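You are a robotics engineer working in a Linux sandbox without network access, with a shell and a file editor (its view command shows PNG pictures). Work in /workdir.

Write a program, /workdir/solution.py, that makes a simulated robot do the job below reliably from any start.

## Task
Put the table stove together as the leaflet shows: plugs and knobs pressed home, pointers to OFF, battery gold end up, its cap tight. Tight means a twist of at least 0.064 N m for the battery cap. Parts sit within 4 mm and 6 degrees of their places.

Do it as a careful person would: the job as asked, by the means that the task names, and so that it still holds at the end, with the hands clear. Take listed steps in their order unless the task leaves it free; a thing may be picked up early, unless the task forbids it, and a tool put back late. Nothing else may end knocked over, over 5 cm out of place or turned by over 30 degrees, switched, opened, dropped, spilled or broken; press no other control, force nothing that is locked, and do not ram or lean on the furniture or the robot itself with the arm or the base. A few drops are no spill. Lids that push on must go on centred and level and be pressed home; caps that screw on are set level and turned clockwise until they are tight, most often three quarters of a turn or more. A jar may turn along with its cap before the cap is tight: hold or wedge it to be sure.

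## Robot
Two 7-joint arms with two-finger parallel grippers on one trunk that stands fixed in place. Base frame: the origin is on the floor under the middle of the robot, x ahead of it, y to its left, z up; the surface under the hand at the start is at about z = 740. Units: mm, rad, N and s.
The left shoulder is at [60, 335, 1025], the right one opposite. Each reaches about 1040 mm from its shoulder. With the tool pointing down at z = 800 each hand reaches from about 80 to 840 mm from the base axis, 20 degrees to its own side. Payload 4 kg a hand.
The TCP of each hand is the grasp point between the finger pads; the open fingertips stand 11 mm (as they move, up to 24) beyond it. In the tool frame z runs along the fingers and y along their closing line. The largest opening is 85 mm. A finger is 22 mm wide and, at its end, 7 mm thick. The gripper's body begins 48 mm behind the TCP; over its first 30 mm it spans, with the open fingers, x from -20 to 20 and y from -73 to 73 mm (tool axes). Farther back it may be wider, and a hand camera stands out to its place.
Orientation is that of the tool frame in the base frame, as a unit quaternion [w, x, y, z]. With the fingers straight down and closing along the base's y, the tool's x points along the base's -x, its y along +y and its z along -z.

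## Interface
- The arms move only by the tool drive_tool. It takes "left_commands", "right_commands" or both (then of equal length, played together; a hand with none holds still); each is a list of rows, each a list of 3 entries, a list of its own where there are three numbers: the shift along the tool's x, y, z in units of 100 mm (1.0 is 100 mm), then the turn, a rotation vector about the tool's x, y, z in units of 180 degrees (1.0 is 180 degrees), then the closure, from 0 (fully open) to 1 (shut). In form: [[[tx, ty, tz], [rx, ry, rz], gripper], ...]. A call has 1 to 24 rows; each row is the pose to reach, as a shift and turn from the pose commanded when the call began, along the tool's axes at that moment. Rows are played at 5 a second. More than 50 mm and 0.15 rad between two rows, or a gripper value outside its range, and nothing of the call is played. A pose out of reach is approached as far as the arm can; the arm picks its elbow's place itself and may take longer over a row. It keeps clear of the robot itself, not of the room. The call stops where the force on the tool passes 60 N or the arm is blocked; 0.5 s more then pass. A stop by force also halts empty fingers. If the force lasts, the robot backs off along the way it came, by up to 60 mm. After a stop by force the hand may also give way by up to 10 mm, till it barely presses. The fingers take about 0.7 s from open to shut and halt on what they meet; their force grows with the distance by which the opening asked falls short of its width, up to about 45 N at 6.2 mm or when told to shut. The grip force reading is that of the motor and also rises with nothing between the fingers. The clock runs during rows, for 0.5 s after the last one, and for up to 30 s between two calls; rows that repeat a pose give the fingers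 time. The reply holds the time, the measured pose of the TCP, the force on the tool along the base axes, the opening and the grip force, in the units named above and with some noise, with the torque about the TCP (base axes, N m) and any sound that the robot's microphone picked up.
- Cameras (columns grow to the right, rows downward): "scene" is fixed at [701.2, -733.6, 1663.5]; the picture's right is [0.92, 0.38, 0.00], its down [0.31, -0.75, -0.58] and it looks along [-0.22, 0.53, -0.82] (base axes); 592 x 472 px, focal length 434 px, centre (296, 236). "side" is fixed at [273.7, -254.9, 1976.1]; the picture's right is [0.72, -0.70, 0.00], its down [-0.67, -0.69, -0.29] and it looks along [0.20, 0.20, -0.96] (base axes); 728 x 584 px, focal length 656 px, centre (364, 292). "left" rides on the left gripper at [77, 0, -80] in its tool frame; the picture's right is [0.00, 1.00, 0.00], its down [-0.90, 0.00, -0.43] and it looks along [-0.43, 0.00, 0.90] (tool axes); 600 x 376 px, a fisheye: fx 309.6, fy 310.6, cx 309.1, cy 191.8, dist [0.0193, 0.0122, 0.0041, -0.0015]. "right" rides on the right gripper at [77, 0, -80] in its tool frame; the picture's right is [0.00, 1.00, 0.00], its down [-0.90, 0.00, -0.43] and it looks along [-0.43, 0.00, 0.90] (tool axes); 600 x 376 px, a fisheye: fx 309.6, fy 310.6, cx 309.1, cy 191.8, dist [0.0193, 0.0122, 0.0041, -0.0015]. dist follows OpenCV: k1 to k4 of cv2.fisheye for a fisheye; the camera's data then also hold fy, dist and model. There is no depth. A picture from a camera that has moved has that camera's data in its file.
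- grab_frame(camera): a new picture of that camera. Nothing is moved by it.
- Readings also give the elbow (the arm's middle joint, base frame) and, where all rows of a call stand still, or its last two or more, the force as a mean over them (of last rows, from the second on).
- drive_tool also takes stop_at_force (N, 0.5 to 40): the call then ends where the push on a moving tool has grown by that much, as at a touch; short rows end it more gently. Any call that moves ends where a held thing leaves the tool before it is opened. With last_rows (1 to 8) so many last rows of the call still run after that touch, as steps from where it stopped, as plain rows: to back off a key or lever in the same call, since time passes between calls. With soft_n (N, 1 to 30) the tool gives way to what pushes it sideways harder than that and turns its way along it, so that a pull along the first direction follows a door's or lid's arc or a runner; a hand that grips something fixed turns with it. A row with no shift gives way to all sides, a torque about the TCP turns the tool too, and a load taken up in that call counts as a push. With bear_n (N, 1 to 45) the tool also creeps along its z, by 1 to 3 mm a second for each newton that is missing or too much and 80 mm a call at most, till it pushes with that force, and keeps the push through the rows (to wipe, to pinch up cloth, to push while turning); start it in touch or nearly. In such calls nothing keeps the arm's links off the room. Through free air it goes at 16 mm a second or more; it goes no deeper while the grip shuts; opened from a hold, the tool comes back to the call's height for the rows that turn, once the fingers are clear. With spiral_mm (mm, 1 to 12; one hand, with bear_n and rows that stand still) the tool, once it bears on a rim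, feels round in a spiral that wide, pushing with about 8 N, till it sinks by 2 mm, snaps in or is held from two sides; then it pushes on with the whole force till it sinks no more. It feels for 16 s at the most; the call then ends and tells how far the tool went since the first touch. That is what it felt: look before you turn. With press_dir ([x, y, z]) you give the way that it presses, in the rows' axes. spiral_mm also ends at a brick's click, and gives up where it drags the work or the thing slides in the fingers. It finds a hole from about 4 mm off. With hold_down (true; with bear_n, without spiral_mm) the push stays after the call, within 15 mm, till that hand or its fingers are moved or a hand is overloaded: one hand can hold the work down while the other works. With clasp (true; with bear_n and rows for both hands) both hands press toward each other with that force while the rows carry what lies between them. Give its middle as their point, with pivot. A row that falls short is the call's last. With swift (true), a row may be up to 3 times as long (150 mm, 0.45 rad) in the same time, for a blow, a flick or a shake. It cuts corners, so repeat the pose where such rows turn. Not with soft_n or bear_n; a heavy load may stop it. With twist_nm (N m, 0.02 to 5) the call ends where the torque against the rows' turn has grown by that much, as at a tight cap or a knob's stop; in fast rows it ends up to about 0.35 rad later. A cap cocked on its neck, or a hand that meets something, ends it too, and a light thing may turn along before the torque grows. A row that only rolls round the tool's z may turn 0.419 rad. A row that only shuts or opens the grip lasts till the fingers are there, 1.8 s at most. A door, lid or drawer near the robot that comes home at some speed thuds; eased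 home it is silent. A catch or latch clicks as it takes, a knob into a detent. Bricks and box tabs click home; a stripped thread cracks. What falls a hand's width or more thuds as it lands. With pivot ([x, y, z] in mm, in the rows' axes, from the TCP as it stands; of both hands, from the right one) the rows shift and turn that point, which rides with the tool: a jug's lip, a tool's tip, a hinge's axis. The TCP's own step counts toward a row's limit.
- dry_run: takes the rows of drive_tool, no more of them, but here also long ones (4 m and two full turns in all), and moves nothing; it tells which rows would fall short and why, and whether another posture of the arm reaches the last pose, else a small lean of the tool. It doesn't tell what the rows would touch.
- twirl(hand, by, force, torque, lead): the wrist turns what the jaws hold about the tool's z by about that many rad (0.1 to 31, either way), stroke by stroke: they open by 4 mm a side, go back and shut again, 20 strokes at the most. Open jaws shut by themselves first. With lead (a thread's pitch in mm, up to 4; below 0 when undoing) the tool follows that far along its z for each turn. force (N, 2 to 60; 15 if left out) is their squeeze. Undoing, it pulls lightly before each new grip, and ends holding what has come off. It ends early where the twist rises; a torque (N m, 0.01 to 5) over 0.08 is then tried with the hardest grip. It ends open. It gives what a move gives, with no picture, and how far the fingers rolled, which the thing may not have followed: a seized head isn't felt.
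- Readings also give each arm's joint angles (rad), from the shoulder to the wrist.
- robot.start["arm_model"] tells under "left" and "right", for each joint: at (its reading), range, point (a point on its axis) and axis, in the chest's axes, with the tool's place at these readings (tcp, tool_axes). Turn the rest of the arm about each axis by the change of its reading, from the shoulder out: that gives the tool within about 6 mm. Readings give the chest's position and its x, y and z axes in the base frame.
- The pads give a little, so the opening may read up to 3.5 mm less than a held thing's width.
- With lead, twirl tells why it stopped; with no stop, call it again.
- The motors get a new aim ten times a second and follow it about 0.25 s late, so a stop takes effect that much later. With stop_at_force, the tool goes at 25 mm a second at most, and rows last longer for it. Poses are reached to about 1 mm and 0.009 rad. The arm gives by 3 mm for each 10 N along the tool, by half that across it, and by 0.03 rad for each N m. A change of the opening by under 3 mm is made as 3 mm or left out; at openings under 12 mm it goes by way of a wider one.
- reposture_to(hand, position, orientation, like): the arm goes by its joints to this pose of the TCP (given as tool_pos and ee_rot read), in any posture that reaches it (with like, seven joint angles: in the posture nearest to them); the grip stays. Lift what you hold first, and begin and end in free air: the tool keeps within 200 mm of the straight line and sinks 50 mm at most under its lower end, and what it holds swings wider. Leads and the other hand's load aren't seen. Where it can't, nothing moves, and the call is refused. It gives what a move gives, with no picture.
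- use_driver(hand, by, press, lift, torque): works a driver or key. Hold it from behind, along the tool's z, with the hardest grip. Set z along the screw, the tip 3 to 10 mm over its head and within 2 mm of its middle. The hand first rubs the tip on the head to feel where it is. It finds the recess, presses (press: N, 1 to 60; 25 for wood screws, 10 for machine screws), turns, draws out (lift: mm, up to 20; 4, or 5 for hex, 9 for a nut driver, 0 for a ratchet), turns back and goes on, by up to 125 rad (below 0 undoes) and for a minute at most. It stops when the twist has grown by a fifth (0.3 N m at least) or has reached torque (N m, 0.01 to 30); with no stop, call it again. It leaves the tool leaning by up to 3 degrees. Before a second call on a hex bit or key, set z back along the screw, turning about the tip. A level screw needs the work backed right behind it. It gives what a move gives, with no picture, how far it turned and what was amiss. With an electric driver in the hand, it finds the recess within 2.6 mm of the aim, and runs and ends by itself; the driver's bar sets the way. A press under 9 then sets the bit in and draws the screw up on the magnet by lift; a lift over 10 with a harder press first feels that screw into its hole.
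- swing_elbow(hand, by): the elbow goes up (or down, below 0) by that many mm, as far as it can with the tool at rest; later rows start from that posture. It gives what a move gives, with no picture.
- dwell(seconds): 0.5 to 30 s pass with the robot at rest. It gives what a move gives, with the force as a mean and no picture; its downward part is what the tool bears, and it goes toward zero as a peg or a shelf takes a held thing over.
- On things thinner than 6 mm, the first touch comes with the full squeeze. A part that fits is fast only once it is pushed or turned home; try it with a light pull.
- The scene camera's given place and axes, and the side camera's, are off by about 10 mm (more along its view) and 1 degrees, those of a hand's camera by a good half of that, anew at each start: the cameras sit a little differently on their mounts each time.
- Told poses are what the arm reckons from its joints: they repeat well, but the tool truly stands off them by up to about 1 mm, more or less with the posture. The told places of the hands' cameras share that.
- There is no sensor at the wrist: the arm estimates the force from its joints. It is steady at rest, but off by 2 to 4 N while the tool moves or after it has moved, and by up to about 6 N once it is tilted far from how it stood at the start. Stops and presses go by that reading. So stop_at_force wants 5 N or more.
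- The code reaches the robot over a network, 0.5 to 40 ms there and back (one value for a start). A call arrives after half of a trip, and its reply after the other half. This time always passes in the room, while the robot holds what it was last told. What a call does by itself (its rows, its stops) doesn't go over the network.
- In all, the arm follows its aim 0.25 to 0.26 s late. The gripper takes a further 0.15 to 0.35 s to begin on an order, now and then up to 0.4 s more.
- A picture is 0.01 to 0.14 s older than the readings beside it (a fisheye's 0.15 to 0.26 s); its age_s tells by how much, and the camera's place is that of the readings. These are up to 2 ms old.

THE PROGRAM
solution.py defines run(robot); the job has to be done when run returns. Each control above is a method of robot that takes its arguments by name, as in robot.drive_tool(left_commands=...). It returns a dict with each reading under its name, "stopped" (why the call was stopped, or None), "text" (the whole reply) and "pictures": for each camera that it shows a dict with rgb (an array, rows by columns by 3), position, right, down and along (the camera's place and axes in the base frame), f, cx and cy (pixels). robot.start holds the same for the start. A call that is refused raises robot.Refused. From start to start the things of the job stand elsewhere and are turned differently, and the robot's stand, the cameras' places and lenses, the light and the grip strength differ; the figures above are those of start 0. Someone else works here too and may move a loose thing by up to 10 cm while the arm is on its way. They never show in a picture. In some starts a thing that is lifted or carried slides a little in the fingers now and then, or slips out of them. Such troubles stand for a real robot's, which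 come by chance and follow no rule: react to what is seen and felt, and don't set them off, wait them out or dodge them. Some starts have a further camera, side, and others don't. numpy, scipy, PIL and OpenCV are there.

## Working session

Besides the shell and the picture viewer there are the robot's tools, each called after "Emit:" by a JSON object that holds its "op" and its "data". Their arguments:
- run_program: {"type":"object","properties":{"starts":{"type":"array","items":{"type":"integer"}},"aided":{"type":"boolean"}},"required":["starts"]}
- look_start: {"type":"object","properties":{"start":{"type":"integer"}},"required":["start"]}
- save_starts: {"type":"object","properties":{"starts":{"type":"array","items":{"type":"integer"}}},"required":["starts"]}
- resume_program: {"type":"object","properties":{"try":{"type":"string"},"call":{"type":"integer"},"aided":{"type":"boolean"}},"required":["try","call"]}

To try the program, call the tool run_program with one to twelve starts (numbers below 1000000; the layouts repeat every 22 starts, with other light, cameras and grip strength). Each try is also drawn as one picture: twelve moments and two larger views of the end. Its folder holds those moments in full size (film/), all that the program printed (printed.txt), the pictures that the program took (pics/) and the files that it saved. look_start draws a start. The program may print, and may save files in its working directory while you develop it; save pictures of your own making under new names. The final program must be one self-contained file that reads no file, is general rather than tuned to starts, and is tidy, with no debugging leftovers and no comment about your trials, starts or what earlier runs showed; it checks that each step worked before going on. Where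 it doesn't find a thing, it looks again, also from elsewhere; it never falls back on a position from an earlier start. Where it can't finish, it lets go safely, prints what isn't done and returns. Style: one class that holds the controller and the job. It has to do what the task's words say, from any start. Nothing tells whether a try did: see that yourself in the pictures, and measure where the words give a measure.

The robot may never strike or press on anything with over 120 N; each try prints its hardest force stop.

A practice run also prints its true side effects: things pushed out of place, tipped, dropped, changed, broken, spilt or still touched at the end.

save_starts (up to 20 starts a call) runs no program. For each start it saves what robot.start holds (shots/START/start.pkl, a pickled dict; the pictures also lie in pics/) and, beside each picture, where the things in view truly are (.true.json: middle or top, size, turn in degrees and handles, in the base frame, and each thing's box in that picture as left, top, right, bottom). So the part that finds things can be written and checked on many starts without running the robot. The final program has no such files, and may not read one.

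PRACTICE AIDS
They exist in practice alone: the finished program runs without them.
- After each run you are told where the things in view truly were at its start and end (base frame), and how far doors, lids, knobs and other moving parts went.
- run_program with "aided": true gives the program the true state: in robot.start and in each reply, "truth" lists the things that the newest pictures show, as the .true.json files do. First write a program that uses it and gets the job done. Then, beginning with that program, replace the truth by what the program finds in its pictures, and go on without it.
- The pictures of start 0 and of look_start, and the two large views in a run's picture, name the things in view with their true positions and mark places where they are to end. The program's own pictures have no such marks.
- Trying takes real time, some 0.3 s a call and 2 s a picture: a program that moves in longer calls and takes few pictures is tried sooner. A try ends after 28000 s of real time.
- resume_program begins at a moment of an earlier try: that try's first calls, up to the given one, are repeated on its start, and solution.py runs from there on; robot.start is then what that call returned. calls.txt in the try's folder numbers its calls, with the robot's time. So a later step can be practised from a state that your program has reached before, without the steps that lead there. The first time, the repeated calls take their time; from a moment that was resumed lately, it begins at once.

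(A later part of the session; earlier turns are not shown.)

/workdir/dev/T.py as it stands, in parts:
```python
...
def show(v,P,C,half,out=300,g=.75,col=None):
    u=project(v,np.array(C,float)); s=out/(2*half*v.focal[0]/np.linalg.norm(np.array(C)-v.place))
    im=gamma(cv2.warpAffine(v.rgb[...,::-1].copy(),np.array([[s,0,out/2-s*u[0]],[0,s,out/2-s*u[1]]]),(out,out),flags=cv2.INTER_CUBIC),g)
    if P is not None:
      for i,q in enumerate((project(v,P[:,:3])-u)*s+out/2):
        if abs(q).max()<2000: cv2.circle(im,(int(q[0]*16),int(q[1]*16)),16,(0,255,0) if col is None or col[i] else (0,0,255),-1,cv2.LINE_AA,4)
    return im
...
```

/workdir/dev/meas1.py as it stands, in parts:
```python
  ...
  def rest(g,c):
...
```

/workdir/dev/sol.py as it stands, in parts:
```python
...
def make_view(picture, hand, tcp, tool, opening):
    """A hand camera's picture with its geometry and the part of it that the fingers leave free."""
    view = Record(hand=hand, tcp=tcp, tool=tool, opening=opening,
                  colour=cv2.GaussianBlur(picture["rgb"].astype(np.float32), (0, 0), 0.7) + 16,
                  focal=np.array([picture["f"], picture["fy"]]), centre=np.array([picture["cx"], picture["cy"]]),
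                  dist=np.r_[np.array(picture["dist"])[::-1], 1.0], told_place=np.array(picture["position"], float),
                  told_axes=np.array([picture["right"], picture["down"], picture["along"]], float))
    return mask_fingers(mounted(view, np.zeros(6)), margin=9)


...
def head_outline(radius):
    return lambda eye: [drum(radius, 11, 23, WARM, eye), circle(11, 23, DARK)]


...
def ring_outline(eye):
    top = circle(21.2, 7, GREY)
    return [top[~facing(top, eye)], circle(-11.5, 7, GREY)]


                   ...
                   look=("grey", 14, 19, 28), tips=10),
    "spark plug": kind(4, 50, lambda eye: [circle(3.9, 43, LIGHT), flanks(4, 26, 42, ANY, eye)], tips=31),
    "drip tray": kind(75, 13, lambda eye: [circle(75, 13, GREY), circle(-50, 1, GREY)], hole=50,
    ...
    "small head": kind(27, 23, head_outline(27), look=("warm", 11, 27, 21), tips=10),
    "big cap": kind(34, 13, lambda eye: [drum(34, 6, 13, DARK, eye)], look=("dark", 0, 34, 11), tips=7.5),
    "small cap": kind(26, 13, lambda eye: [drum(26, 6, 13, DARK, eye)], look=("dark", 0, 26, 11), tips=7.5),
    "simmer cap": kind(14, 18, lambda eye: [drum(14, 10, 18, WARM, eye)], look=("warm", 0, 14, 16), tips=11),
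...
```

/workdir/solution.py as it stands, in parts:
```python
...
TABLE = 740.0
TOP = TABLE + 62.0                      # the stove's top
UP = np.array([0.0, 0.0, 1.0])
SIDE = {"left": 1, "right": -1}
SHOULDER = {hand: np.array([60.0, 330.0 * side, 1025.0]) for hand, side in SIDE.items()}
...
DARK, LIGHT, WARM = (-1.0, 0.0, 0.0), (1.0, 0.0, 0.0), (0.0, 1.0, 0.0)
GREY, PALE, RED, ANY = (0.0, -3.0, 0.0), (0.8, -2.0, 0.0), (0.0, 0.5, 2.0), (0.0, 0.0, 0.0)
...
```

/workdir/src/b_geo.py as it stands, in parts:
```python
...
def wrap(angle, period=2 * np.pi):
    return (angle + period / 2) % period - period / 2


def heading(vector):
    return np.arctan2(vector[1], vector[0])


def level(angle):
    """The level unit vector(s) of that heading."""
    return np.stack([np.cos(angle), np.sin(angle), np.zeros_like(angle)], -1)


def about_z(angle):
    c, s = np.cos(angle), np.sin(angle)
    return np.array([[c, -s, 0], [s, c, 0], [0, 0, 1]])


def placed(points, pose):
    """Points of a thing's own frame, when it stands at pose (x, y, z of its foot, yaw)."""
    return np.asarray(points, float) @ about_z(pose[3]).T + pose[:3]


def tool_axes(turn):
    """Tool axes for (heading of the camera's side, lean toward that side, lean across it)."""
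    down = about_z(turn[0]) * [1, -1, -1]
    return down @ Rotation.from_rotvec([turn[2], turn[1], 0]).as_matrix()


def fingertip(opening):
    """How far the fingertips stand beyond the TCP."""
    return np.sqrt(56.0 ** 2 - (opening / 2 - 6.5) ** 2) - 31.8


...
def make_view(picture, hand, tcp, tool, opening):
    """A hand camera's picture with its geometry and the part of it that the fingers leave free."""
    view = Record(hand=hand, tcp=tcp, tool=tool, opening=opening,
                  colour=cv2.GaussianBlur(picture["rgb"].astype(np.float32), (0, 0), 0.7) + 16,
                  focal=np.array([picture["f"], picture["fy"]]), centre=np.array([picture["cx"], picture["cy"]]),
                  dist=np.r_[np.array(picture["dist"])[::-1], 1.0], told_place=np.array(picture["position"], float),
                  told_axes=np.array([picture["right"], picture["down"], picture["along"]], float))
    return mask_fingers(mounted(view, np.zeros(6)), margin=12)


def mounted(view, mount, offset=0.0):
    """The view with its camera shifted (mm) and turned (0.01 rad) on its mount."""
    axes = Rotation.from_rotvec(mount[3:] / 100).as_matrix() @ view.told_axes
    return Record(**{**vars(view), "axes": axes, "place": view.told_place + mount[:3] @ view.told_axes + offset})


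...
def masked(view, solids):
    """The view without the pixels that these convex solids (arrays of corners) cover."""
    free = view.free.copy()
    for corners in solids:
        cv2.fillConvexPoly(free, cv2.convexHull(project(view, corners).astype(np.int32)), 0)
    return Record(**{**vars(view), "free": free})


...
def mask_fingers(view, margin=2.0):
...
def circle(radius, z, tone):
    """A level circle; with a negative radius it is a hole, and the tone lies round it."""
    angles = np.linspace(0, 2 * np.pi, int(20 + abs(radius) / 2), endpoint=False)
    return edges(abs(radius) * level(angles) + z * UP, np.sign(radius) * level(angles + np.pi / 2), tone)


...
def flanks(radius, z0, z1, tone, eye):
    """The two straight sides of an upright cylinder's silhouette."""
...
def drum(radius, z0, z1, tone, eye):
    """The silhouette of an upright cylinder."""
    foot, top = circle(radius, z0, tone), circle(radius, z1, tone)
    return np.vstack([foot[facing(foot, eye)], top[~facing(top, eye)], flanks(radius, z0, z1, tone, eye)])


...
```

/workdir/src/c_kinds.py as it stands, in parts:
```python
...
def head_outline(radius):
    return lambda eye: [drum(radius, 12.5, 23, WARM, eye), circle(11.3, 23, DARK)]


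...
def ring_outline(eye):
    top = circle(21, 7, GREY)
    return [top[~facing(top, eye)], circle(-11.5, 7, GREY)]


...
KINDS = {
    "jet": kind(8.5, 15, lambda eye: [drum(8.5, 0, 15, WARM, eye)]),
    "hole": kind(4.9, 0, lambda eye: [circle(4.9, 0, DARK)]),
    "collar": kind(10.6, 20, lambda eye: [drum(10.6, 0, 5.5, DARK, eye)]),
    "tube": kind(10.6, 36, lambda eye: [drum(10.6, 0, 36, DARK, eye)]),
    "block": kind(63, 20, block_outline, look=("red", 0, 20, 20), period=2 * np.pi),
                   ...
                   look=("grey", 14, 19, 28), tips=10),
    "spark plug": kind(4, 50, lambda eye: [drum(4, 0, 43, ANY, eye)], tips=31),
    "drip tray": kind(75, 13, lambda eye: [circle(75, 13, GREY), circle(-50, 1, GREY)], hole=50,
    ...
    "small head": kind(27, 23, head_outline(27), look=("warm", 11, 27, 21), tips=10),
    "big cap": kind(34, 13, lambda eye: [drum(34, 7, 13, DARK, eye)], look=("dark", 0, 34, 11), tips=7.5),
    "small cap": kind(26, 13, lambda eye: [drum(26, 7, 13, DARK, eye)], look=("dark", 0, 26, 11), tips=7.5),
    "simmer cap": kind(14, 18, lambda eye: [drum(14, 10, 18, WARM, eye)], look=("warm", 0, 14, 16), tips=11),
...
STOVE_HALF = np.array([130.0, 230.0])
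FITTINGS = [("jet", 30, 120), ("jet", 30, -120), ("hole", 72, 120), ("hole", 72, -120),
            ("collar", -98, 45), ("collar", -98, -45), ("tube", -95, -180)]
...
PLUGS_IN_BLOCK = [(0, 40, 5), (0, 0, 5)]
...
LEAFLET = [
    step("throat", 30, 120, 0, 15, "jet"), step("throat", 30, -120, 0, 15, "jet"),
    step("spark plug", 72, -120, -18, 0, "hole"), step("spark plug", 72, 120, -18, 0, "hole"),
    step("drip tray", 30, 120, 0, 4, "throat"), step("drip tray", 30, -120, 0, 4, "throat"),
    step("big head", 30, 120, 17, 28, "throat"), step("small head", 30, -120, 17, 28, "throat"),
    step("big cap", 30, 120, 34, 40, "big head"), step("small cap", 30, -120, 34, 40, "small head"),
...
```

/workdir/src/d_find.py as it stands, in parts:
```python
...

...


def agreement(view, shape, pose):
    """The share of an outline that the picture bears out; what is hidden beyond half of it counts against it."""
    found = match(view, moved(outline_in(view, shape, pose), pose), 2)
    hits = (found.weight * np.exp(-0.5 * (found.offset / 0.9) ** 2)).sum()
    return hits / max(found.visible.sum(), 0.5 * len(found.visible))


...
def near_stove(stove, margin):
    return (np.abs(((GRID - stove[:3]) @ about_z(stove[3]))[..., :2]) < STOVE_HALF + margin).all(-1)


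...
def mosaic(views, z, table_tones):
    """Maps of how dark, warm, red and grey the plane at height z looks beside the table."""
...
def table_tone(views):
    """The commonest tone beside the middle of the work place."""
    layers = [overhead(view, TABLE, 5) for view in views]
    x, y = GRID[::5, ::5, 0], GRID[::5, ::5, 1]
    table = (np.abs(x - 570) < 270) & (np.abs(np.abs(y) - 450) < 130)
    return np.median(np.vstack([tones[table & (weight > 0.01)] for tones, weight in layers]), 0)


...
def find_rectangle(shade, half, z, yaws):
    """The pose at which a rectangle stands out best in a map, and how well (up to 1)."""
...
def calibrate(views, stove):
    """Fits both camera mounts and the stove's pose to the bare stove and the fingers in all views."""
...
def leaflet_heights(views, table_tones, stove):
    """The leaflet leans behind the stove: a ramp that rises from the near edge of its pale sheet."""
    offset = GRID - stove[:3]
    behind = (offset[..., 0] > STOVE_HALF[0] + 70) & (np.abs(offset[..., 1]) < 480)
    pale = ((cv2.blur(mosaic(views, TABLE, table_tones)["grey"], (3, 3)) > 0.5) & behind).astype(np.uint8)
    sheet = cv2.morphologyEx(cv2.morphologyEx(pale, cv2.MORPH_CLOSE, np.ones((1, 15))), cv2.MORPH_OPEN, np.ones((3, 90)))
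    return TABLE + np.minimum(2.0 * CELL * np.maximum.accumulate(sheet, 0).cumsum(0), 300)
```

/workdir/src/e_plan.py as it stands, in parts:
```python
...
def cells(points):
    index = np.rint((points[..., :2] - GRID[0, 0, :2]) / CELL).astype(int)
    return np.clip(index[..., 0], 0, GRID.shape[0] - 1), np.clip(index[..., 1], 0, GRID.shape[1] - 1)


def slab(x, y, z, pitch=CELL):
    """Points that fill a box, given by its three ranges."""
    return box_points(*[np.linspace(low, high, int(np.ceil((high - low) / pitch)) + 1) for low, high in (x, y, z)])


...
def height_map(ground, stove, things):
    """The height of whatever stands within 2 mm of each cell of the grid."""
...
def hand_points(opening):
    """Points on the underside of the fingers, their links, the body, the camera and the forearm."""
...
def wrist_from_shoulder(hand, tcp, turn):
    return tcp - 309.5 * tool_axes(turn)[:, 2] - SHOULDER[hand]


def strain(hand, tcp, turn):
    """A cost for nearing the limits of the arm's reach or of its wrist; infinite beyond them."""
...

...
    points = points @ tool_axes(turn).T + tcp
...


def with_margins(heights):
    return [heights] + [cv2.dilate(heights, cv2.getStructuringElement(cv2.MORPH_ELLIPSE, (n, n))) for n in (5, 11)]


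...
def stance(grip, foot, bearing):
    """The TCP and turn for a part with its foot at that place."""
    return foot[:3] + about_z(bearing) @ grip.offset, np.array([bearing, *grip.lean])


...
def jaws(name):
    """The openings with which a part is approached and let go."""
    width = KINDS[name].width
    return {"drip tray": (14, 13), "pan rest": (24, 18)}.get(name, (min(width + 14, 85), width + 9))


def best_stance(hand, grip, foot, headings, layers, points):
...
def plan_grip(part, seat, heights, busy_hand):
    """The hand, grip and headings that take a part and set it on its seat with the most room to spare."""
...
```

View /workdir/tmp/a.png

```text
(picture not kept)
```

```bash
cd /workdir/src && python - <<'EOF'
s=open('c_kinds.py').read()
s=s.replace("drum(radius, 11, 23, WARM, eye), circle(11, 23, DARK)","drum(radius, 12.5, 23, WARM, eye), circle(11.3, 23, DARK)")
s=s.replace("drum(34, 6, 13","drum(34, 7, 13").replace("drum(26, 6, 13","drum(26, 7, 13").replace("circle(21.2, 7","circle(21, 7")
s=s.replace("[circle(3.9, 43, LIGHT), flanks(4, 26, 42, ANY, eye)]","[drum(4, 0, 43, ANY, eye)]")
open('c_kinds.py','w').write(s)
s=open('b_geo.py').read()
s=s.replace("margin=9)","margin=12)")
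open('b_geo.py','w').write(s)
EOF
cat > f_ctrl.py <<'EOF'


# ---------------------------------------------------------------- the robot at work

# Poses of the left hand (x, y, z, heading, lean); the right hand's are their mirror images.
PARK = (330, 580, 1070, -1.57, 0.0)
SURVEY = [(380, 480, 1040, -1.57, 0.25), (680, 480, 1030, -1.57, 0.25), (700, 130, 1020, -0.5, 0.4),
          (520, 110, 1000, 0.9, 0.3), (560, 110, 990, -2.7, 0.25), (370, 150, 1040, -1.57, 0.25)]


class StoveFitter:
    def __init__(self, robot):
        self.robot, self.reading = robot, robot.start
        self.arms = {hand: Record(opening=85.0) for hand in SIDE}
        for self.hand in SIDE:
            self.take_stock()
        self.mounts = {hand: np.zeros(6) for hand in SIDE}
        self.table_tones = self.stove = self.ground = None
        self.things = []

    # ------------------------------------------------------------ moving the working hand

    @property
    def arm(self):
        return self.arms[self.hand]

    def read(self, name):
        return np.array(self.reading[f"{self.hand}_{name}"], float)

    def measured_axes(self):
        return Rotation.from_quat(np.roll(self.read("ee_rot"), -1)).as_matrix()

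    def take_stock(self):
        """Takes the measured pose for the commanded one, which rows are counted from."""
        arm = self.arm
        arm.tcp, arm.axes = self.read("tool_pos"), self.measured_axes()
        arm.fixes, arm.turn_fixes = np.ones(3), 1
        bearing = heading(arm.axes[:, 0])
        roll, pitch, spin = Rotation.from_matrix(tool_axes((bearing, 0, 0)).T @ arm.axes).as_rotvec()
        arm.turn = np.array([bearing - spin, pitch, roll])
        joint = -SIDE[self.hand] * self.read("joint angles")[6]
        arm.twist = joint + wrap(arm.turn[0] - heading(wrist_from_shoulder(self.hand, arm.tcp, arm.turn)) - joint)

    def drive(self, rows, **options):
        closure = float(np.clip(1 - self.arm.opening / 85, 0, 1))
        rows = [[(shift / 100).tolist(), (spin / np.pi).tolist(), closure] for shift, spin in rows]
        self.reading = self.robot.drive_tool(**{f"{self.hand}_commands": rows}, **options)

    def stay(self, count, **options):
        self.drive([np.zeros((2, 3))] * count, **options)

    def jaws_to(self, opening):
        self.arm.opening = opening
        self.stay(2)
        return float(self.read("gripper_width"))

    def follow(self, poses, **options):
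        """Plays poses (TCP, turn, twist) and keeps track of the commanded pose. Tells whether they all ran."""
        arm = self.arm
        for chunk in (poses[i:i + 24] for i in range(0, len(poses), 24)):
            self.drive([((tcp - arm.tcp) @ arm.axes, Rotation.from_matrix(arm.axes.T @ tool_axes(turn)).as_rotvec())
                        for tcp, turn, _ in chunk], **options)
            arm.tcp, arm.turn, arm.twist = chunk[-1]
            arm.axes, error = tool_axes(arm.turn), self.read("tool_pos") - arm.tcp
            if self.reading["stopped"] and options and np.hypot(*error[:2]) < 3:
                arm.tcp, arm.fixes[2] = arm.tcp + error * UP, 0
            elif self.reading["stopped"]:
                self.take_stock()
            elif np.linalg.norm(self.read("force")) < 5 and not options:
                if np.linalg.norm(error[arm.fixes > 0]) > 3:
                    arm.fixes, arm.turn_fixes = np.zeros(3), 0
                arm.fixes, arm.turn_fixes = np.minimum(arm.fixes + 1, 6), min(arm.turn_fixes + 1, 20)
                spin = Rotation.from_matrix(arm.axes.T @ self.measured_axes()).as_rotvec()
                arm.tcp = arm.tcp + error / arm.fixes
                arm.axes = arm.axes @ Rotation.from_rotvec(spin / arm.turn_fixes).as_matrix()
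            if self.reading["stopped"]:
                return False
        return True

    def path(self, stops, stride):
        """Poses along straight lines through stops (TCP, turn); the wrist turns the way round that it can."""
        poses = [(self.arm.tcp, self.arm.turn, self.arm.twist)]
        for tcp, turn in stops:
            tcp0, turn0, twist0 = poses[-1]
            toward0, toward = [heading(wrist_from_shoulder(self.hand, *pose)) for pose in ((tcp0, turn0), (tcp, turn))]
            twist, change = wrap(turn[0] - toward), turn - turn0
            if abs(wrap(change[0])) < 0.01:
                twist = twist0 + wrap(twist - twist0)
            change[0] = twist - twist0 + wrap(toward - toward0)
            change[0] += wrap(turn[0] - turn0[0] - change[0])
            count = int(max(np.linalg.norm(tcp - tcp0) / stride, np.linalg.norm(change) / 0.125)) + 1
            poses += [(tcp0 + (tcp - tcp0) * share, turn0 + change * share, twist0 + (twist - twist0) * share)
                      for share in np.r_[np.arange(1, count + 1) / count, 1]]
        return poses[1:]

    def move(self, *stops, stride=40, settle=0):
        poses = self.path(stops, stride)
        if not self.follow(poses + poses[-1:] * settle):
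            raise RuntimeError(f"the {self.hand} hand was stopped: {self.reading['stopped']}")

    def rise(self, by, stride=15):
        self.move((self.arm.tcp + by * UP, self.arm.turn), stride=stride)

    def lower(self, tcp, stride=2.5, force=6):
        """Goes straight down to a place, or to a touch; tells how far above the place the hand then is."""
        self.follow(self.path([(tcp, self.arm.turn)], stride), stop_at_force=force)
        return self.read("tool_pos")[2] - tcp[2]

    def travel(self, tcp, turn, hang=25.0):
        """Goes to a pose over everything on the table, with what hangs under the TCP, and comes to rest."""
        tallest = max([thing.pose[2] + KINDS[thing.name].height for thing in self.things if thing.mounted] + [TOP + 40])
        safe, here = tallest + 15 + hang, self.arm.tcp
        stops = [(np.r_[here[:2], safe], self.arm.turn)] if here[2] < safe - 3 else []
        if tcp[2] < safe - 3:
            stops.append((np.r_[tcp[:2], safe], turn))
        self.move(*stops, (tcp, turn), settle=2)

    def go_to_post(self, post):
        x, y, z, bearing, lean = post
        self.travel(np.array([x, y * SIDE[self.hand], z], float), np.array([bearing * SIDE[self.hand], lean, 0]))

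    def use(self, hand):
        """Only one hand is over the table at a time."""
        if hand != self.hand:
            self.go_to_post(PARK)
            self.hand = hand

    # ------------------------------------------------------------ looking

    def snap(self):
        picture = self.robot.grab_frame(camera=self.hand)["pictures"][self.hand]
        return make_view(picture, self.hand, self.read("tool_pos"), self.measured_axes(), float(self.read("gripper_width")))

    def corrected(self, view):
        return mask_fingers(mounted(view, self.mounts[view.hand]))

    def without_stove(self, view):
        return masked(view, [placed(slab(*zip(-STOVE_HALF, STOVE_HALF), (TABLE - TOP, 0), 65), self.stove)])

    def heights(self, *left_out):
        return height_map(self.ground, self.stove, [thing for thing in self.things
                                                    if not any(thing is other for other in left_out)])

    def look_at(self, target, turn, distance):
        """A view of a point from about that far, with the hand clear of everything."""
        axes, points = tool_axes(turn), hand_points(self.arm.opening)
        for ahead in (77 - 0.22 * distance, 77 - 0.35 * distance, 77 - 0.5 * distance):
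            tcp = target - axes @ [ahead, 0, distance - 80]
            if strain(self.hand, tcp, turn) < np.inf:
                break
        tcp[2] += max(shortfall(with_margins(self.heights())[-1], points, tcp, turn) + 10, 0)
        if np.hypot(*(tcp - self.arm.tcp)[:2]) < 90 and tcp[2] > self.arm.tcp[2] and np.allclose(axes, self.arm.axes, atol=0.1):
            self.move((np.r_[self.arm.tcp[:2], tcp[2]], turn), (tcp, turn), stride=25, settle=2)
        else:
            self.travel(tcp, turn)
        return self.corrected(self.snap())

    def tour(self, shift=(0, 0, 0, 0, 0)):
        """Views of the whole table from both hands."""
        views = []
        for hand in sorted(SIDE, key=lambda name: name != self.hand):
            self.use(hand)
            self.arm.opening = 85
            for post in SURVEY:
                self.go_to_post(np.add(post, shift))
                views.append(self.snap())
        return views

    def on_stove(self, place):
        return np.r_[placed(place, self.stove), self.stove[3]]

    def stove_is_at(self, pose):
        """Moves the stove, and all that is mounted on it, in the robot's picture of the table."""
        for thing in self.things:
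            if thing.mounted:
                place = (thing.pose - self.stove)[:3] @ about_z(self.stove[3])
                thing.pose = np.r_[placed(place, pose), pose[3]]
        self.stove = pose

    def survey(self):
        self.use("left")
        for shift in (0, 0, 0, 0, 0), (-30, 30, 40, 0.3, 0):
            views = self.tour(shift)
            self.table_tones = {hand: table_tone([view for view in views if view.hand == hand]) for hand in SIDE}
            grey = mosaic(views, TOP, self.table_tones)["grey"]
            stove, score = find_rectangle(grey, STOVE_HALF, TOP, np.arange(-0.45, 0.46, 0.03))
            if score > 0.35:
                break
        else:
            raise RuntimeError("the stove was not found")
        self.mounts, self.stove = calibrate(views, stove)
        self.things = [Record(name=name, pose=self.on_stove([x, y, 0]), mounted=True) for name, x, y in FITTINGS]
        views = [self.corrected(view) for view in views]
        self.ground = leaflet_heights([self.without_stove(view) for view in views], self.table_tones, self.stove)
        self.take_in(views)

    def missing(self):
        names = ["block"] + [step.name for step in LEAFLET if step.name != "spark plug"]
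        for thing in self.things:
            if thing.name in names:
                names.remove(thing.name)
        return names

    def take_in(self, views):
        """Adds those of the missing things that these views show."""
        allowed = ~near_stove(self.stove, 5) & (self.ground == TABLE)
        loose = [thing for thing in self.things if not thing.mounted]
        found = find_things([self.without_stove(view) for view in views], self.table_tones, self.missing(), loose, allowed)
        self.things += found
        for block in (thing for thing in found if thing.name == "block"):
            self.fill_block(block)

    def fill_block(self, block):
        """The plugs not yet mounted stand in the block, and are taken from it in order."""
        self.things = [thing for thing in self.things if thing.mounted or thing.name != "spark plug"]
        taken = sum(thing.name == "spark plug" for thing in self.things)
        self.things += [Record(name="spark plug", pose=np.r_[foot, 0.0], mounted=False)
                        for foot in placed(PLUGS_IN_BLOCK, block.pose)[taken:]]

    def loose(self, name):
        return [thing for thing in self.things if thing.name == name and not thing.mounted]

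    def forget(self, *gone):
        self.things = [thing for thing in self.things if not any(thing is other for other in gone)]
        if not self.loose("block"):
            self.things = [thing for thing in self.things if thing.mounted or thing.name != "spark plug"]

    def search(self, name, near):
        """Looks for a thing from above where it was last, then over the whole table."""
        wanted = "block" if name == "spark plug" else name
        if near is not None:
            self.take_in([self.look_at(np.r_[near[:2], TABLE], self.arm.turn, 380)])
        for shift in (0, 0, 0, 0, 0), (-30, 40, -30, 0.3, 0):
            if wanted in self.missing():
                views = [self.corrected(view) for view in self.tour(shift)]
                self.forget(*[thing for thing in self.things if not thing.mounted])
                self.take_in(views)
            if self.loose(name):
                return
        raise RuntimeError(f"no {name} was found")
EOF
cat > g_job.py <<'EOF'

    # ------------------------------------------------------------ handling a part

    def approach(self, step):
        """Brings a hand over a part for this step and measures the part there; gives it and the grip for it."""
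        name, near = step.name, None
        for _ in range(6):
            if near is not None or not self.loose(name):
                self.search(name, near)
            seat = self.on_stove(step.place)
            parts = self.loose(name)
            part = parts[0] if name == "spark plug" else max(parts, key=lambda thing: thing.pose[1] * step.place[1])
            below = [thing for thing in self.things if thing.mounted and np.hypot(*(thing.pose - seat)[:2]) < 5
                     and KINDS[thing.name].radius < 40]
            grip = plan_grip(part, np.r_[seat[:2], max(seat[2], step.entry - KINDS[name].tips), seat[3]],
                             self.heights(part, *below), self.hand)
            if grip.cost == np.inf:
                raise RuntimeError(f"the {name} is out of reach")
            self.use(grip.hand)
            self.arm.opening = max(jaws(name)[0], 30)
            sign = self.loose("block")[0] if name == "spark plug" else part
            shape, before = KINDS[sign.name], sign.pose
            view = self.look_at(before[:3] + 10 * UP, stance(grip, part.pose, grip.take)[1], max(150, 3 * shape.radius))
            sign.pose, score = fit(view, shape.outline, before, (0, 1, 3) if shape.period else (0, 1), (9, 5, 3, 2))
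            near = None if score > 0.4 else before
            if near is not None:
                self.forget(sign)
            elif np.linalg.norm((sign.pose - before)[:2]) < 6:
                if sign is not part:
                    self.fill_block(sign)
                    return self.loose(name)[0], grip
                grip.take += sign.pose[3] - before[3]
                return part, grip
        raise RuntimeError(f"the {name} could not be made out")

    def take(self, part, grip):
        shape, (tcp, turn) = KINDS[part.name], stance(grip, part.pose, grip.take)
        self.arm.opening = jaws(part.name)[0]
        above = tcp + max(shape.height - shape.tips + 10, 15) * UP
        clear = tcp[2] + shortfall(with_margins(self.heights())[-1], hand_points(self.arm.opening), tcp, turn) + 8
        high = max(self.arm.tcp[2], above[2], clear)
        self.move((np.r_[self.arm.tcp[:2], high], self.arm.turn), (np.r_[tcp[:2], high], turn), (above, turn), stride=30)
        short = self.lower(tcp, stride=5, force=8)
        if short > 3:
            raise RuntimeError(f"the fingers met something {short:.0f} mm above their place on the {part.name}")
        width = self.jaws_to(0)
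        if abs(width - shape.width) > 3:
            raise RuntimeError(f"the jaws shut to {width:.1f} mm on the {part.name}")
        grip.offset = grip.offset + (self.read("tool_pos") - tcp) * UP
        self.rise(24, stride=8)

    def in_hand(self, grip):
        """Where the foot of the held part should be."""
        return self.read("tool_pos") - about_z(self.arm.turn[0]) @ grip.offset

    def aim(self, step, grip):
        """Carries the part beside its seat, looks at both, and gives the TCP and turn that put it home."""
        shape, seat = KINDS[step.name], self.on_stove(step.place)
        tcp, turn = stance(grip, seat, grip.leave)
        tallest = max(thing.pose[2] + KINDS[thing.name].height for thing in self.things if thing.mounted)
        back = 0 if shape.hole else 32 + 0.6 * shape.radius + 30 * np.sin(turn[1])
        self.travel(tcp + (tallest + 15 - seat[2]) * UP - back * level(turn[0]), turn, hang=grip.offset[2])
        self.check_hold(step.name)
        view, held = self.corrected(self.snap()), np.r_[self.in_hand(grip), seat[3]]
        slid = np.zeros(4)
        if shape.hole:
            pose, score = fit(view, unsigned(shape.outline), held, (0, 1), (9, 5, 3, 2))
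            slid = (pose - held) * (score > 0.4)
        else:
            view = masked(view, [placed(np.vstack([circle(shape.radius + 2, z, ANY)[:, :3] for z in (0, shape.height)]), held)])
        base = min((thing for thing in self.things if thing.name == step.onto and thing.mounted),
                   key=lambda thing: np.linalg.norm((thing.pose - seat)[:2]))
        pose, score = fit(view, KINDS[step.onto].outline, base.pose, (0, 1), (9, 5, 3, 2))
        if score > 0.4:
            self.stove_is_at(self.stove + pose - base.pose)
        return stance(grip, self.on_stove(step.place) - slid, grip.leave)

    def check_hold(self, name):
        if abs(self.read("gripper_width") - KINDS[name].width) > 3:
            raise RuntimeError(f"the {name} slipped out of the fingers")

    def seat(self, step, grip):
        """Lowers the part onto its seat, and feels for the way in if it lands on the rim."""
        depth = step.entry - TOP - step.place[2]
        enough = depth - min(0.55 * depth, 13)
        for _ in range(3):
            home, turn = self.aim(step, grip)
            start = home + (depth + (36 if KINDS[step.name].hole else 6)) * UP
            self.move((np.r_[home[:2], self.arm.tcp[2]], turn), (start, turn), stride=20)
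            self.lower(home - 5 * UP)
            if self.read("tool_pos")[2] - home[2] > enough:
                self.stay(3, bear_n=8, spiral_mm=4)
                self.take_stock()
            self.check_hold(step.name)
            if self.read("tool_pos")[2] - home[2] <= enough:
                return
        raise RuntimeError(f"the {step.name} did not go onto its seat")

    def let_go(self, name):
        self.jaws_to(jaws(name)[1])
        self.rise(KINDS[name].height - KINDS[name].tips + 12, stride=10)

    def over(self, part, opening, tips):
        """Brings the upright hand over a mounted part; gives the TCP that has the fingertips at that height on it."""
        grip = Record(lean=(0, 0), offset=(tips + fingertip(opening)) * UP)
        layers, points = with_margins(self.heights(part)), hand_points(opening)
        cost, bearing = best_stance(self.hand, grip, part.pose, self.arm.turn[:1], layers, points)
        if cost > 1.5:
            bearing = best_stance(self.hand, grip, part.pose, np.arange(24) * np.pi / 12, layers, points)[1]
        tcp, turn = stance(grip, part.pose, bearing)
        above = tcp + (KINDS[part.name].height - tips + 12) * UP
        self.arm.opening = opening
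        if cost > 1.5:
            self.travel(above, turn)
        else:
            self.move((above, turn), settle=3)
        return tcp

    def press(self, part):
        """Pushes on a part with a shut finger until it snaps home, giving way sideways so the stove stays put."""
        tcp = self.over(part, 0, KINDS[part.name].height) + 2.5 * self.arm.axes[:, 1]
        self.move((tcp + 8 * UP, self.arm.turn))
        gap = self.lower(tcp - 8 * UP) - 8
        if not -4 < gap < 6:
            raise RuntimeError(f"the {part.name} is not on its seat")
        sag = -0.2 * level(heading(tcp - SHOULDER[self.hand]))
        gone, force, snapped = np.zeros(3), np.zeros(3), False
        while force[2] < 51 and gone[2] > -48 and not snapped and not (force.any() and self.reading["stopped"]):
            shift = 0.2 * force * [1, 1, 0] + 3 * (sag - UP)
            self.drive([(shift @ self.arm.axes, np.zeros(3))] * 3)
            gone, force, snapped = gone + shift, self.read("force"), self.heard("snap", "click")
        self.drive([(-gone @ self.arm.axes * k / 4, np.zeros(3)) for k in range(1, 5)])
        self.rise(25)
        return snapped

    def heard(self, *sounds):
        return any(sound in row for row in self.reading["text"].splitlines() if "heard" in row for sound in sounds)

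    def tighten(self, cap):
        """Turns the battery cap clockwise until the wrist feels it tight."""
        self.lower(self.over(cap, 42, 5), stride=5, force=8)
        for _ in range(4):
            self.reading = self.robot.twirl(hand=self.hand, by=24, force=20, torque=0.12, lead=2)
            self.arm.opening = 42
            self.take_stock()
            if "rose to the torque" in self.reading["text"]:
                self.jaws_to(42)
                self.rise(30)
                return
        raise RuntimeError("the battery cap did not get tight")

    def inspect(self, part):
        """How far from its seat a mounted part is seen, and how surely."""
        shape = KINDS[part.name]
        view = self.look_at(part.pose[:3] + shape.height * UP * (not shape.hole), self.arm.turn, max(150, 3 * shape.radius))
        pose, score = fit(view, unsigned(shape.outline), part.pose, (0, 1, 3) if shape.period else (0, 1))
        return pose - part.pose, score

    def mount(self, step):
        part, grip = self.approach(step)
        self.take(part, grip)
        self.seat(step, grip)
        self.let_go(part.name)
        part.pose, part.mounted = self.on_stove(step.place), True
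        if part.name in ("spark plug", "knob"):
            self.press(part)
        elif part.name == "battery cap":
            self.tighten(part)
        self.inspect(part)

    def assemble(self):
        self.survey()
        for step in LEAFLET:
            self.mount(step)
        self.go_to_post(PARK)


def run(robot):
    StoveFitter(robot).assemble()
EOF
python - <<'EOF'
s=open('e_plan.py').read()
s=s.replace('''def with_margins''','''def shortfall(heights, points, tcp, turn):
    """How far the hand would have to rise to be clear."""
    points = points @ tool_axes(turn).T + tcp
    return (heights[cells(points)] - points[:, 2]).max()


def with_margins''')
open('e_plan.py','w').write(s)
s=open('d_find.py').read()
s=s.replace('''def agreement''','''def unsigned(shape):
    """The same outline for any background."""
    return lambda eye: [piece * np.repeat([1, 1, 0], 3) for piece in shape(eye)]


def agreement''')
open('d_find.py','w').write(s)
EOF
cat > /workdir/dev/tail.py <<'EOF'


# ---- development logging
import pickle as _pk, traceback as _tb, re as _re
np.set_printoptions(suppress=True, linewidth=200, precision=2)
_L = Record(f=None, n=0, me=None, tag='', depth=0)
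def _say(*a):
    print('%6.1f' % _L.me.reading['time_s'] if _L.me else '', *a, file=_L.f, flush=True)
def _extra(r):
    return ' | '.join(x for x in r['text'].split('\n') if x and not x.startswith(('time_s','left_','right_','chest','truth','left joints','right joints','stopped')))[:400]
class _R:
    def __init__(s, r): s.r = r; s.start = r.start; s.Refused = r.Refused
    def grab_frame(s, **k):
        r = s.r.grab_frame(**k); me = _L.me; _L.n += 1; h = k['camera']
        d = dict(r['pictures'][h]); d['truth'] = r.get('truth'); d['read'] = {a: b for a, b in me.reading.items() if a not in ('pictures', 'text', 'truth')}
        d['state'] = dict(mounts=me.mounts, stove=me.stove, things=me.things, tones=me.table_tones)
        _pk.dump(d, open('v%03d_%s_%s.pkl' % (_L.n, h, _L.tag), 'wb')); _say('  pic', _L.n, h, _L.tag)
        return r
    def __getattr__(s, n):
        def f(**k):
            r = getattr(s.r, n)(**k); h = _L.me.hand; o = {a: b for a, b in k.items() if 'commands' not in a}
            print('%6.1f' % r['time_s'], '    .', h[0], n if n != 'drive_tool' else len(k[h + '_commands']), o or '', r[h + '_tool_pos'], 'F', r[h + '_force'], 'w', r[h + '_gripper_width'], 'q7', r[h + '_joint angles'][6], ('STOP ' + r['stopped'].split('; the commanded')[0]) if r['stopped'] else '', _extra(r), file=_L.f, flush=True)
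            return r
        return f
def _brief(x):
    if isinstance(x, Record): return '<view>' if hasattr(x, 'colour') else '{' + ' '.join('%s' % _brief(v) for v in vars(x).values()) + '}'
    if isinstance(x, (tuple, list)): return '(' + ' '.join(_brief(v) for v in x) + ')'
    if isinstance(x, (float, np.floating)): return '%.2f' % x
    return '' if x is None else str(x)
def _wrapm(name):
    g = getattr(StoveFitter, name)
    def f(self, *a, **k):
        old = _L.tag; what = getattr(a[0], 'name', a[0] if isinstance(a[0], str) else '') if a else ''
        _L.tag = name + '-' + what.replace(' ', ''); _say('>', name, what)
        try:
            r = g(self, *a, **k)
            if r is not None: _say('<', name, what, _brief(r))
            return r
        except Exception as e:
            if not getattr(e, 'told', 0): _say('!!', name, what, repr(e)[:300]); e.told = 1
            raise
        finally: _L.tag = old
    setattr(StoveFitter, name, f)
for _n in 'survey search approach take aim seat press tighten inspect mount recover put_back stand_up find_stove_again held_pose'.split():
    if hasattr(StoveFitter, _n): _wrapm(_n)
_fit, _find = fit, find_things
def fit(view, shape, pose, *a, **k):
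    r = _fit(view, shape, pose, *a, **k)
    if not _L.depth and _L.f: _say('  fit', _L.tag, r[0], 'd', r[0] - pose, 'score %.2f' % r[1])
    return r
def find_things(*a, **k):
    _L.depth += 1; r = _find(*a, **k); _L.depth -= 1
    _say('  found', len(r), 'of', len(a[2]), [(t.name, t.pose.round(1).tolist(), round(float(t.score), 2)) for t in r]); return r
def run(robot):
    _L.f = open('log.txt', 'w'); me = _L.me = StoveFitter(_R(robot))
    try: me.assemble()
    except Exception: _say(_tb.format_exc()); print(_tb.format_exc()[-500:])
    _say('mounts', me.mounts)
EOF
cat > /workdir/dev/mk.sh <<'EOF'
#!/bin/bash
# mk.sh [final]
cd /workdir; if [ "$1" = final ]; then cat src/[a-z]_*.py > solution.py; else cat src/[a-z]_*.py dev/tail.py > solution.py; fi; python -c "import solution" && wc -l solution.py
EOF
chmod +x /workdir/dev/mk.sh; /workdir/dev/mk.sh
```

```text
1114 solution.py
```

Emit:
{"op": "run_program", "data": {"starts": [5,17,25,38], "aided": true}}

```text
start 5: the program ran to its end; ended at 241 s after 137 calls; force stops 0; side effects: none; picture: runs/017_start5/film.png
truly, at the start (base frame, mm): table stove middle [480.0, 30.0, 789.0], turned -90.0 degrees; burner throat middle [714.0, 56.0, 754.0], turned 15.0 degrees; drip tray middle [342.0, 458.0, 746.0], turned -108.0 degrees; big burner head middle [680.0, 179.0, 751.0], turned -99.0 degrees; big burner cap middle [695.0, 312.0, 746.0], turned -69.0 degrees; round pan rest middle [605.0, 491.0, 772.0], turned -76.0 degrees; chrome knob ring middle [286.0, 168.0, 743.0], turned -88.0 degrees; burner throat middle [776.0, -187.0, 754.0], turned -160.0 degrees; drip tray middle [277.0, -324.0, 746.0], turned 177.0 degrees; small burner head middle [684.0, -151.0, 751.0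], turned 126.0 degrees; small burner cap middle [671.0, -313.0, 746.0], turned -18.0 degrees; round pan rest middle [520.0, -368.0, 772.0], turned -99.0 degrees; chrome knob ring middle [296.0, -102.0, 743.0], turned 113.0 degrees; simmer cap middle [772.0, 333.0, 749.0], turned -70.0 degrees; ignition battery middle [268.0, 338.0, 765.0], turned 81.0 degrees; spark plug middle [296.0, 85.0, 770.0], turned -89.0 degrees
truly, at the end (base frame, mm): table stove middle [480.0, 30.0, 789.0], turned -90.0 degrees; burner throat middle [510.0, 163.0, 816.0], turned 30.0 degrees; drip tray middle [510.0, 163.0, 808.0], turned -169.0 degrees; big burner head middle [680.0, 179.0, 751.0], turned -99.0 degrees; big burner cap middle [695.0, 312.0, 746.0], turned -69.0 degrees; round pan rest middle [605.0, 491.0, 772.0], turned -76.0 degrees; chrome knob ring middle [286.0, 168.0, 743.0], turned -88.0 degrees; burner throat middle [510.0, -77.0, 816.0], turned -151.0 degrees; drip tray middle [277.0, -324.0, 746.0], turned 177.0 degrees; small burner head middle [684.0, -151.0, 751.0], turned 126.0 degrees; small burner cap middle [671.0, -313.0, 746.0], turned -18.0 degrees; round pan rest middle [520.0, -368.0, 772.0], turned -99.0 degrees; chrome knob ring middle [296.0, -102.0, 743.0], turned 113.0 degrees; simmer cap middle [772.0, 333.0, 749.0], turned -70.0 degrees; ignition battery middle [268.0, 338.0, 765.0], turned 81.0 degrees; spark plug middle [553.0, -77.0, 809.0], turned -149.0 degrees
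n assemble
    self.mount(step)
    ~~~~~~~~~~^^^^^^
  File "solution.py", line 1092, in f
    r = g(self, *a, **k)
  File "solution.py", line 1038, in mount
    self.take(part, grip)
    ~~~~~~~~~^^^^^^^^^^^^
  File "solution.py", line 1092, in f
    r = g(self, *a, **k)
  File "solution.py", line 922, in take
    raise RuntimeError(f"the fingers met something {short:.0f} mm above their place on the {part.name}")
RuntimeError: the fingers met something 106 mm above their place on the drip tray

start 17: the program ran to its end; ended at 404 s after 222 calls; force stops 1, the hardest at 76 N; side effects: none; picture: runs/017_start17/film.png
truly, at the start (base frame, mm): table stove middle [530.0, 77.0, 789.0], turned -91.0 degrees; burner throat middle [742.0, 63.0, 754.0], turned -104.0 degrees; drip tray middle [420.0, 586.0, 746.0], turned 171.0 degrees; big burner head middle [794.0, 181.0, 751.0], turned -7.0 degrees; big burner cap middle [734.0, 364.0, 746.0], turned 35.0 degrees; round pan rest middle [641.0, 571.0, 772.0], turned 107.0 degrees; chrome knob ring middle [470.0, 374.0, 743.0], turned -81.0 degrees; burner throat middle [850.0, -135.0, 754.0], turned -6.0 degrees; drip tray middle [435.0, -368.0, 746.0], turned -178.0 degrees; small burner head middle [809.0, -9.0, 751.0], turned 105.0 degrees; small burner cap middle [757.0, -237.0, 746.0], turned -158.0 degrees; round pan rest middle [617.0, -280.0, 772.0], turned -90.0 degrees; chrome knob ring middle [317.0, -32.0, 743.0], turned 1.0 degrees; simmer cap middle [763.0, -145.0, 749.0], turned -129.0 degrees; ignition battery middle [364.0, -92.0, 765.0], turned 51.0 degrees; spark plug middle [323.0, 200.0, 770.0], turned -89.0 degrees
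truly, at the end (base frame, mm): table stove middle [530.0, 77.0, 789.0], turned -91.0 degrees; burner throat middle [563.0, 210.0, 816.0], turned -104.0 degrees; drip tray middle [564.0, 210.0, 808.0], turned 128.0 degrees; big burner head middle [563.0, 210.0, 831.0], turned -6.0 degrees; big burner cap middle [563.0, 211.0, 843.0], turned 20.0 degrees; round pan rest middle [613.0, 614.0, 772.0], turned 107.0 degrees; chrome knob ring middle [470.0, 374.0, 743.0], turned -81.0 degrees; burner throat middle [559.0, -30.0, 816.0], turned 10.0 degrees; drip tray middle [560.0, -31.0, 808.0], turned -116.0 degrees; small burner head middle [559.0, -30.0, 831.0], turned 105.0 degrees; small burner cap middle [560.0, -31.0, 843.0], turned -143.0 degrees; round pan rest middle [617.0, -280.0, 772.0], turned -90.0 degrees; chrome knob ring middle [317.0, -32.0, 743.0], turned 1.0 degrees; simmer cap middle [563.0, 211.0, 850.0], turned -99.0 degrees; ignition battery middle [364.0, -92.0, 765.0], turned 51.0 degrees; spark plug middle [601.0, -32.0, 809.0], turned -149.0 degrees
       ~~~~~~~~~~~^^
  File "solution.py", line 1051, in assemble
    self.mount(step)
    ~~~~~~~~~~^^^^^^
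  File "solution.py", line 1092, in f
    r = g(self, *a, **k)
  File "solution.py", line 1038, in mount
    self.take(part, grip)
    ~~~~~~~~~^^^^^^^^^^^^
  File "solution.py", line 1092, in f
    r = g(self, *a, **k)
  File "solution.py", line 925, in take
    raise RuntimeError(f"the jaws shut to {width:.1f} mm on the {part.name}")
RuntimeError: the jaws shut to 0.0 mm on the pan rest

start 25: the program ran to its end; ended at 732 s after 361 calls; force stops 0; side effects: none; picture: runs/017_start25/film.png
truly, at the start (base frame, mm): table stove middle [556.0, 102.0, 789.0], turned -90.0 degrees; burner throat middle [732.0, -123.0, 754.0], turned -127.0 degrees; drip tray middle [400.0, 480.0, 746.0], turned 75.0 degrees; big burner head middle [756.0, 246.0, 751.0], turned -10.0 degrees; big burner cap middle [876.0, 398.0, 746.0], turned 48.0 degrees; round pan rest middle [606.0, 564.0, 772.0], turned 98.0 degrees; chrome knob ring middle [350.0, 197.0, 743.0], turned -67.0 degrees; burner throat middle [738.0, 113.0, 754.0], turned 43.0 degrees; drip tray middle [400.0, -376.0, 746.0], turned -91.0 degrees; small burner head middle [837.0, -172.0, 751.0], turned 69.0 degrees; small burner cap middle [404.0, -194.0, 746.0], turned -110.0 degrees; round pan rest middle [607.0, -298.0, 772.0], turned -79.0 degrees; chrome knob ring middle [320.0, -240.0, 743.0], turned 2.0 degrees; simmer cap middle [831.0, 235.0, 749.0], turned 116.0 degrees; ignition battery middle [296.0, 58.0, 765.0], turned 7.0 degrees; spark plug middle [366.0, 112.0, 770.0], turned -103.0 degrees
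truly, at the end (base frame, mm): table stove middle [556.0, 102.0, 789.0], turned -90.0 degrees; burner throat middle [585.0, -5.0, 816.0], turned -98.0 degrees; drip tray middle [587.0, 235.0, 808.0], turned 47.0 degrees; big burner head middle [587.0, 235.0, 831.0], turned -25.0 degrees; big burner cap middle [587.0, 236.0, 843.0], turned 34.0 degrees; round pan rest middle [588.0, 236.0, 834.0], turned 0.0 degrees; chrome knob ring middle [459.0, 160.0, 805.0], turned -67.0 degrees; burner throat middle [587.0, 235.0, 816.0], turned 42.0 degrees; drip tray middle [586.0, -6.0, 808.0], turned -14.0 degrees; small burner head middle [586.0, -5.0, 831.0], turned 85.0 degrees; small burner cap middle [587.0, -5.0, 843.0], turned -80.0 degrees; round pan rest middle [587.0, -4.0, 834.0], turned 0.0 degrees; chrome knob ring middle [458.0, 70.0, 805.0], turned 32.0 degrees; simmer cap middle [587.0, 236.0, 850.0], turned 101.0 degrees; ignition battery middle [461.0, -65.0, 809.0], turned -6.0 degrees; stove knob middle [458.0, 160.0, 823.0], turned -90.0 degrees

start 38: the program ran to its end; ended at 757 s after 375 calls; force stops 0; side effects: none; picture: runs/017_start38/film.png
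truly, at the start (base frame, mm): table stove middle [502.0, -26.0, 789.0], turned -89.0 degrees; burner throat middle [716.0, 52.0, 754.0], turned -144.0 degrees; drip tray middle [424.0, 374.0, 746.0], turned 178.0 degrees; big burner head middle [727.0, 146.0, 751.0], turned -84.0 degrees; big burner cap middle [700.0, 261.0, 746.0], turned -90.0 degrees; round pan rest middle [646.0, 425.0, 772.0], turned 112.0 degrees; chrome knob ring middle [309.0, 127.0, 743.0], turned -117.0 degrees; burner throat middle [753.0, -367.0, 754.0], turned -2.0 degrees; drip tray middle [336.0, -412.0, 746.0], turned -92.0 degrees; small burner head middle [699.0, -26.0, 751.0], turned 162.0 degrees; small burner cap middle [695.0, -287.0, 746.0], turned -35.0 degrees; round pan rest middle [547.0, -384.0, 772.0], turned 89.0 degrees; chrome knob ring middle [308.0, -116.0, 743.0], turned -108.0 degrees; simmer cap middle [818.0, 243.0, 749.0], turned -45.0 degrees; ignition battery middle [320.0, 25.0, 765.0], turned -103.0 degrees; spark plug middle [268.0, 57.0, 770.0], turned -90.0 degrees
truly, at the end (base frame, mm): table stove middle [502.0, -26.0, 789.0], turned -89.0 degrees; burner throat middle [530.0, 107.0, 816.0], turned -129.0 degrees; drip tray middle [531.0, 108.0, 808.0], turned 147.0 degrees; big burner head middle [530.0, 107.0, 831.0], turned -68.0 degrees; big burner cap middle [530.0, 107.0, 843.0], turned -120.0 degrees; round pan rest middle [531.0, 107.0, 834.0], turned 91.0 degrees; chrome knob ring middle [402.0, 29.0, 805.0], turned -101.0 degrees; burner throat middle [535.0, -133.0, 816.0], turned 27.0 degrees; drip tray middle [535.0, -134.0, 808.0], turned -108.0 degrees; small burner head middle [536.0, -133.0, 831.0], turned 157.0 degrees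; small burner cap middle [536.0, -133.0, 843.0], turned -5.0 degrees; round pan rest middle [537.0, -132.0, 834.0], turned -179.0 degrees; chrome knob ring middle [405.0, -61.0, 805.0], turned -108.0 degrees; simmer cap middle [530.0, 108.0, 850.0], turned -74.0 degrees; ignition battery middle [411.0, -196.0, 809.0], turned -113.0 degrees; spark plug middle [577.0, -132.0, 809.0], turned -149.0 degrees
```

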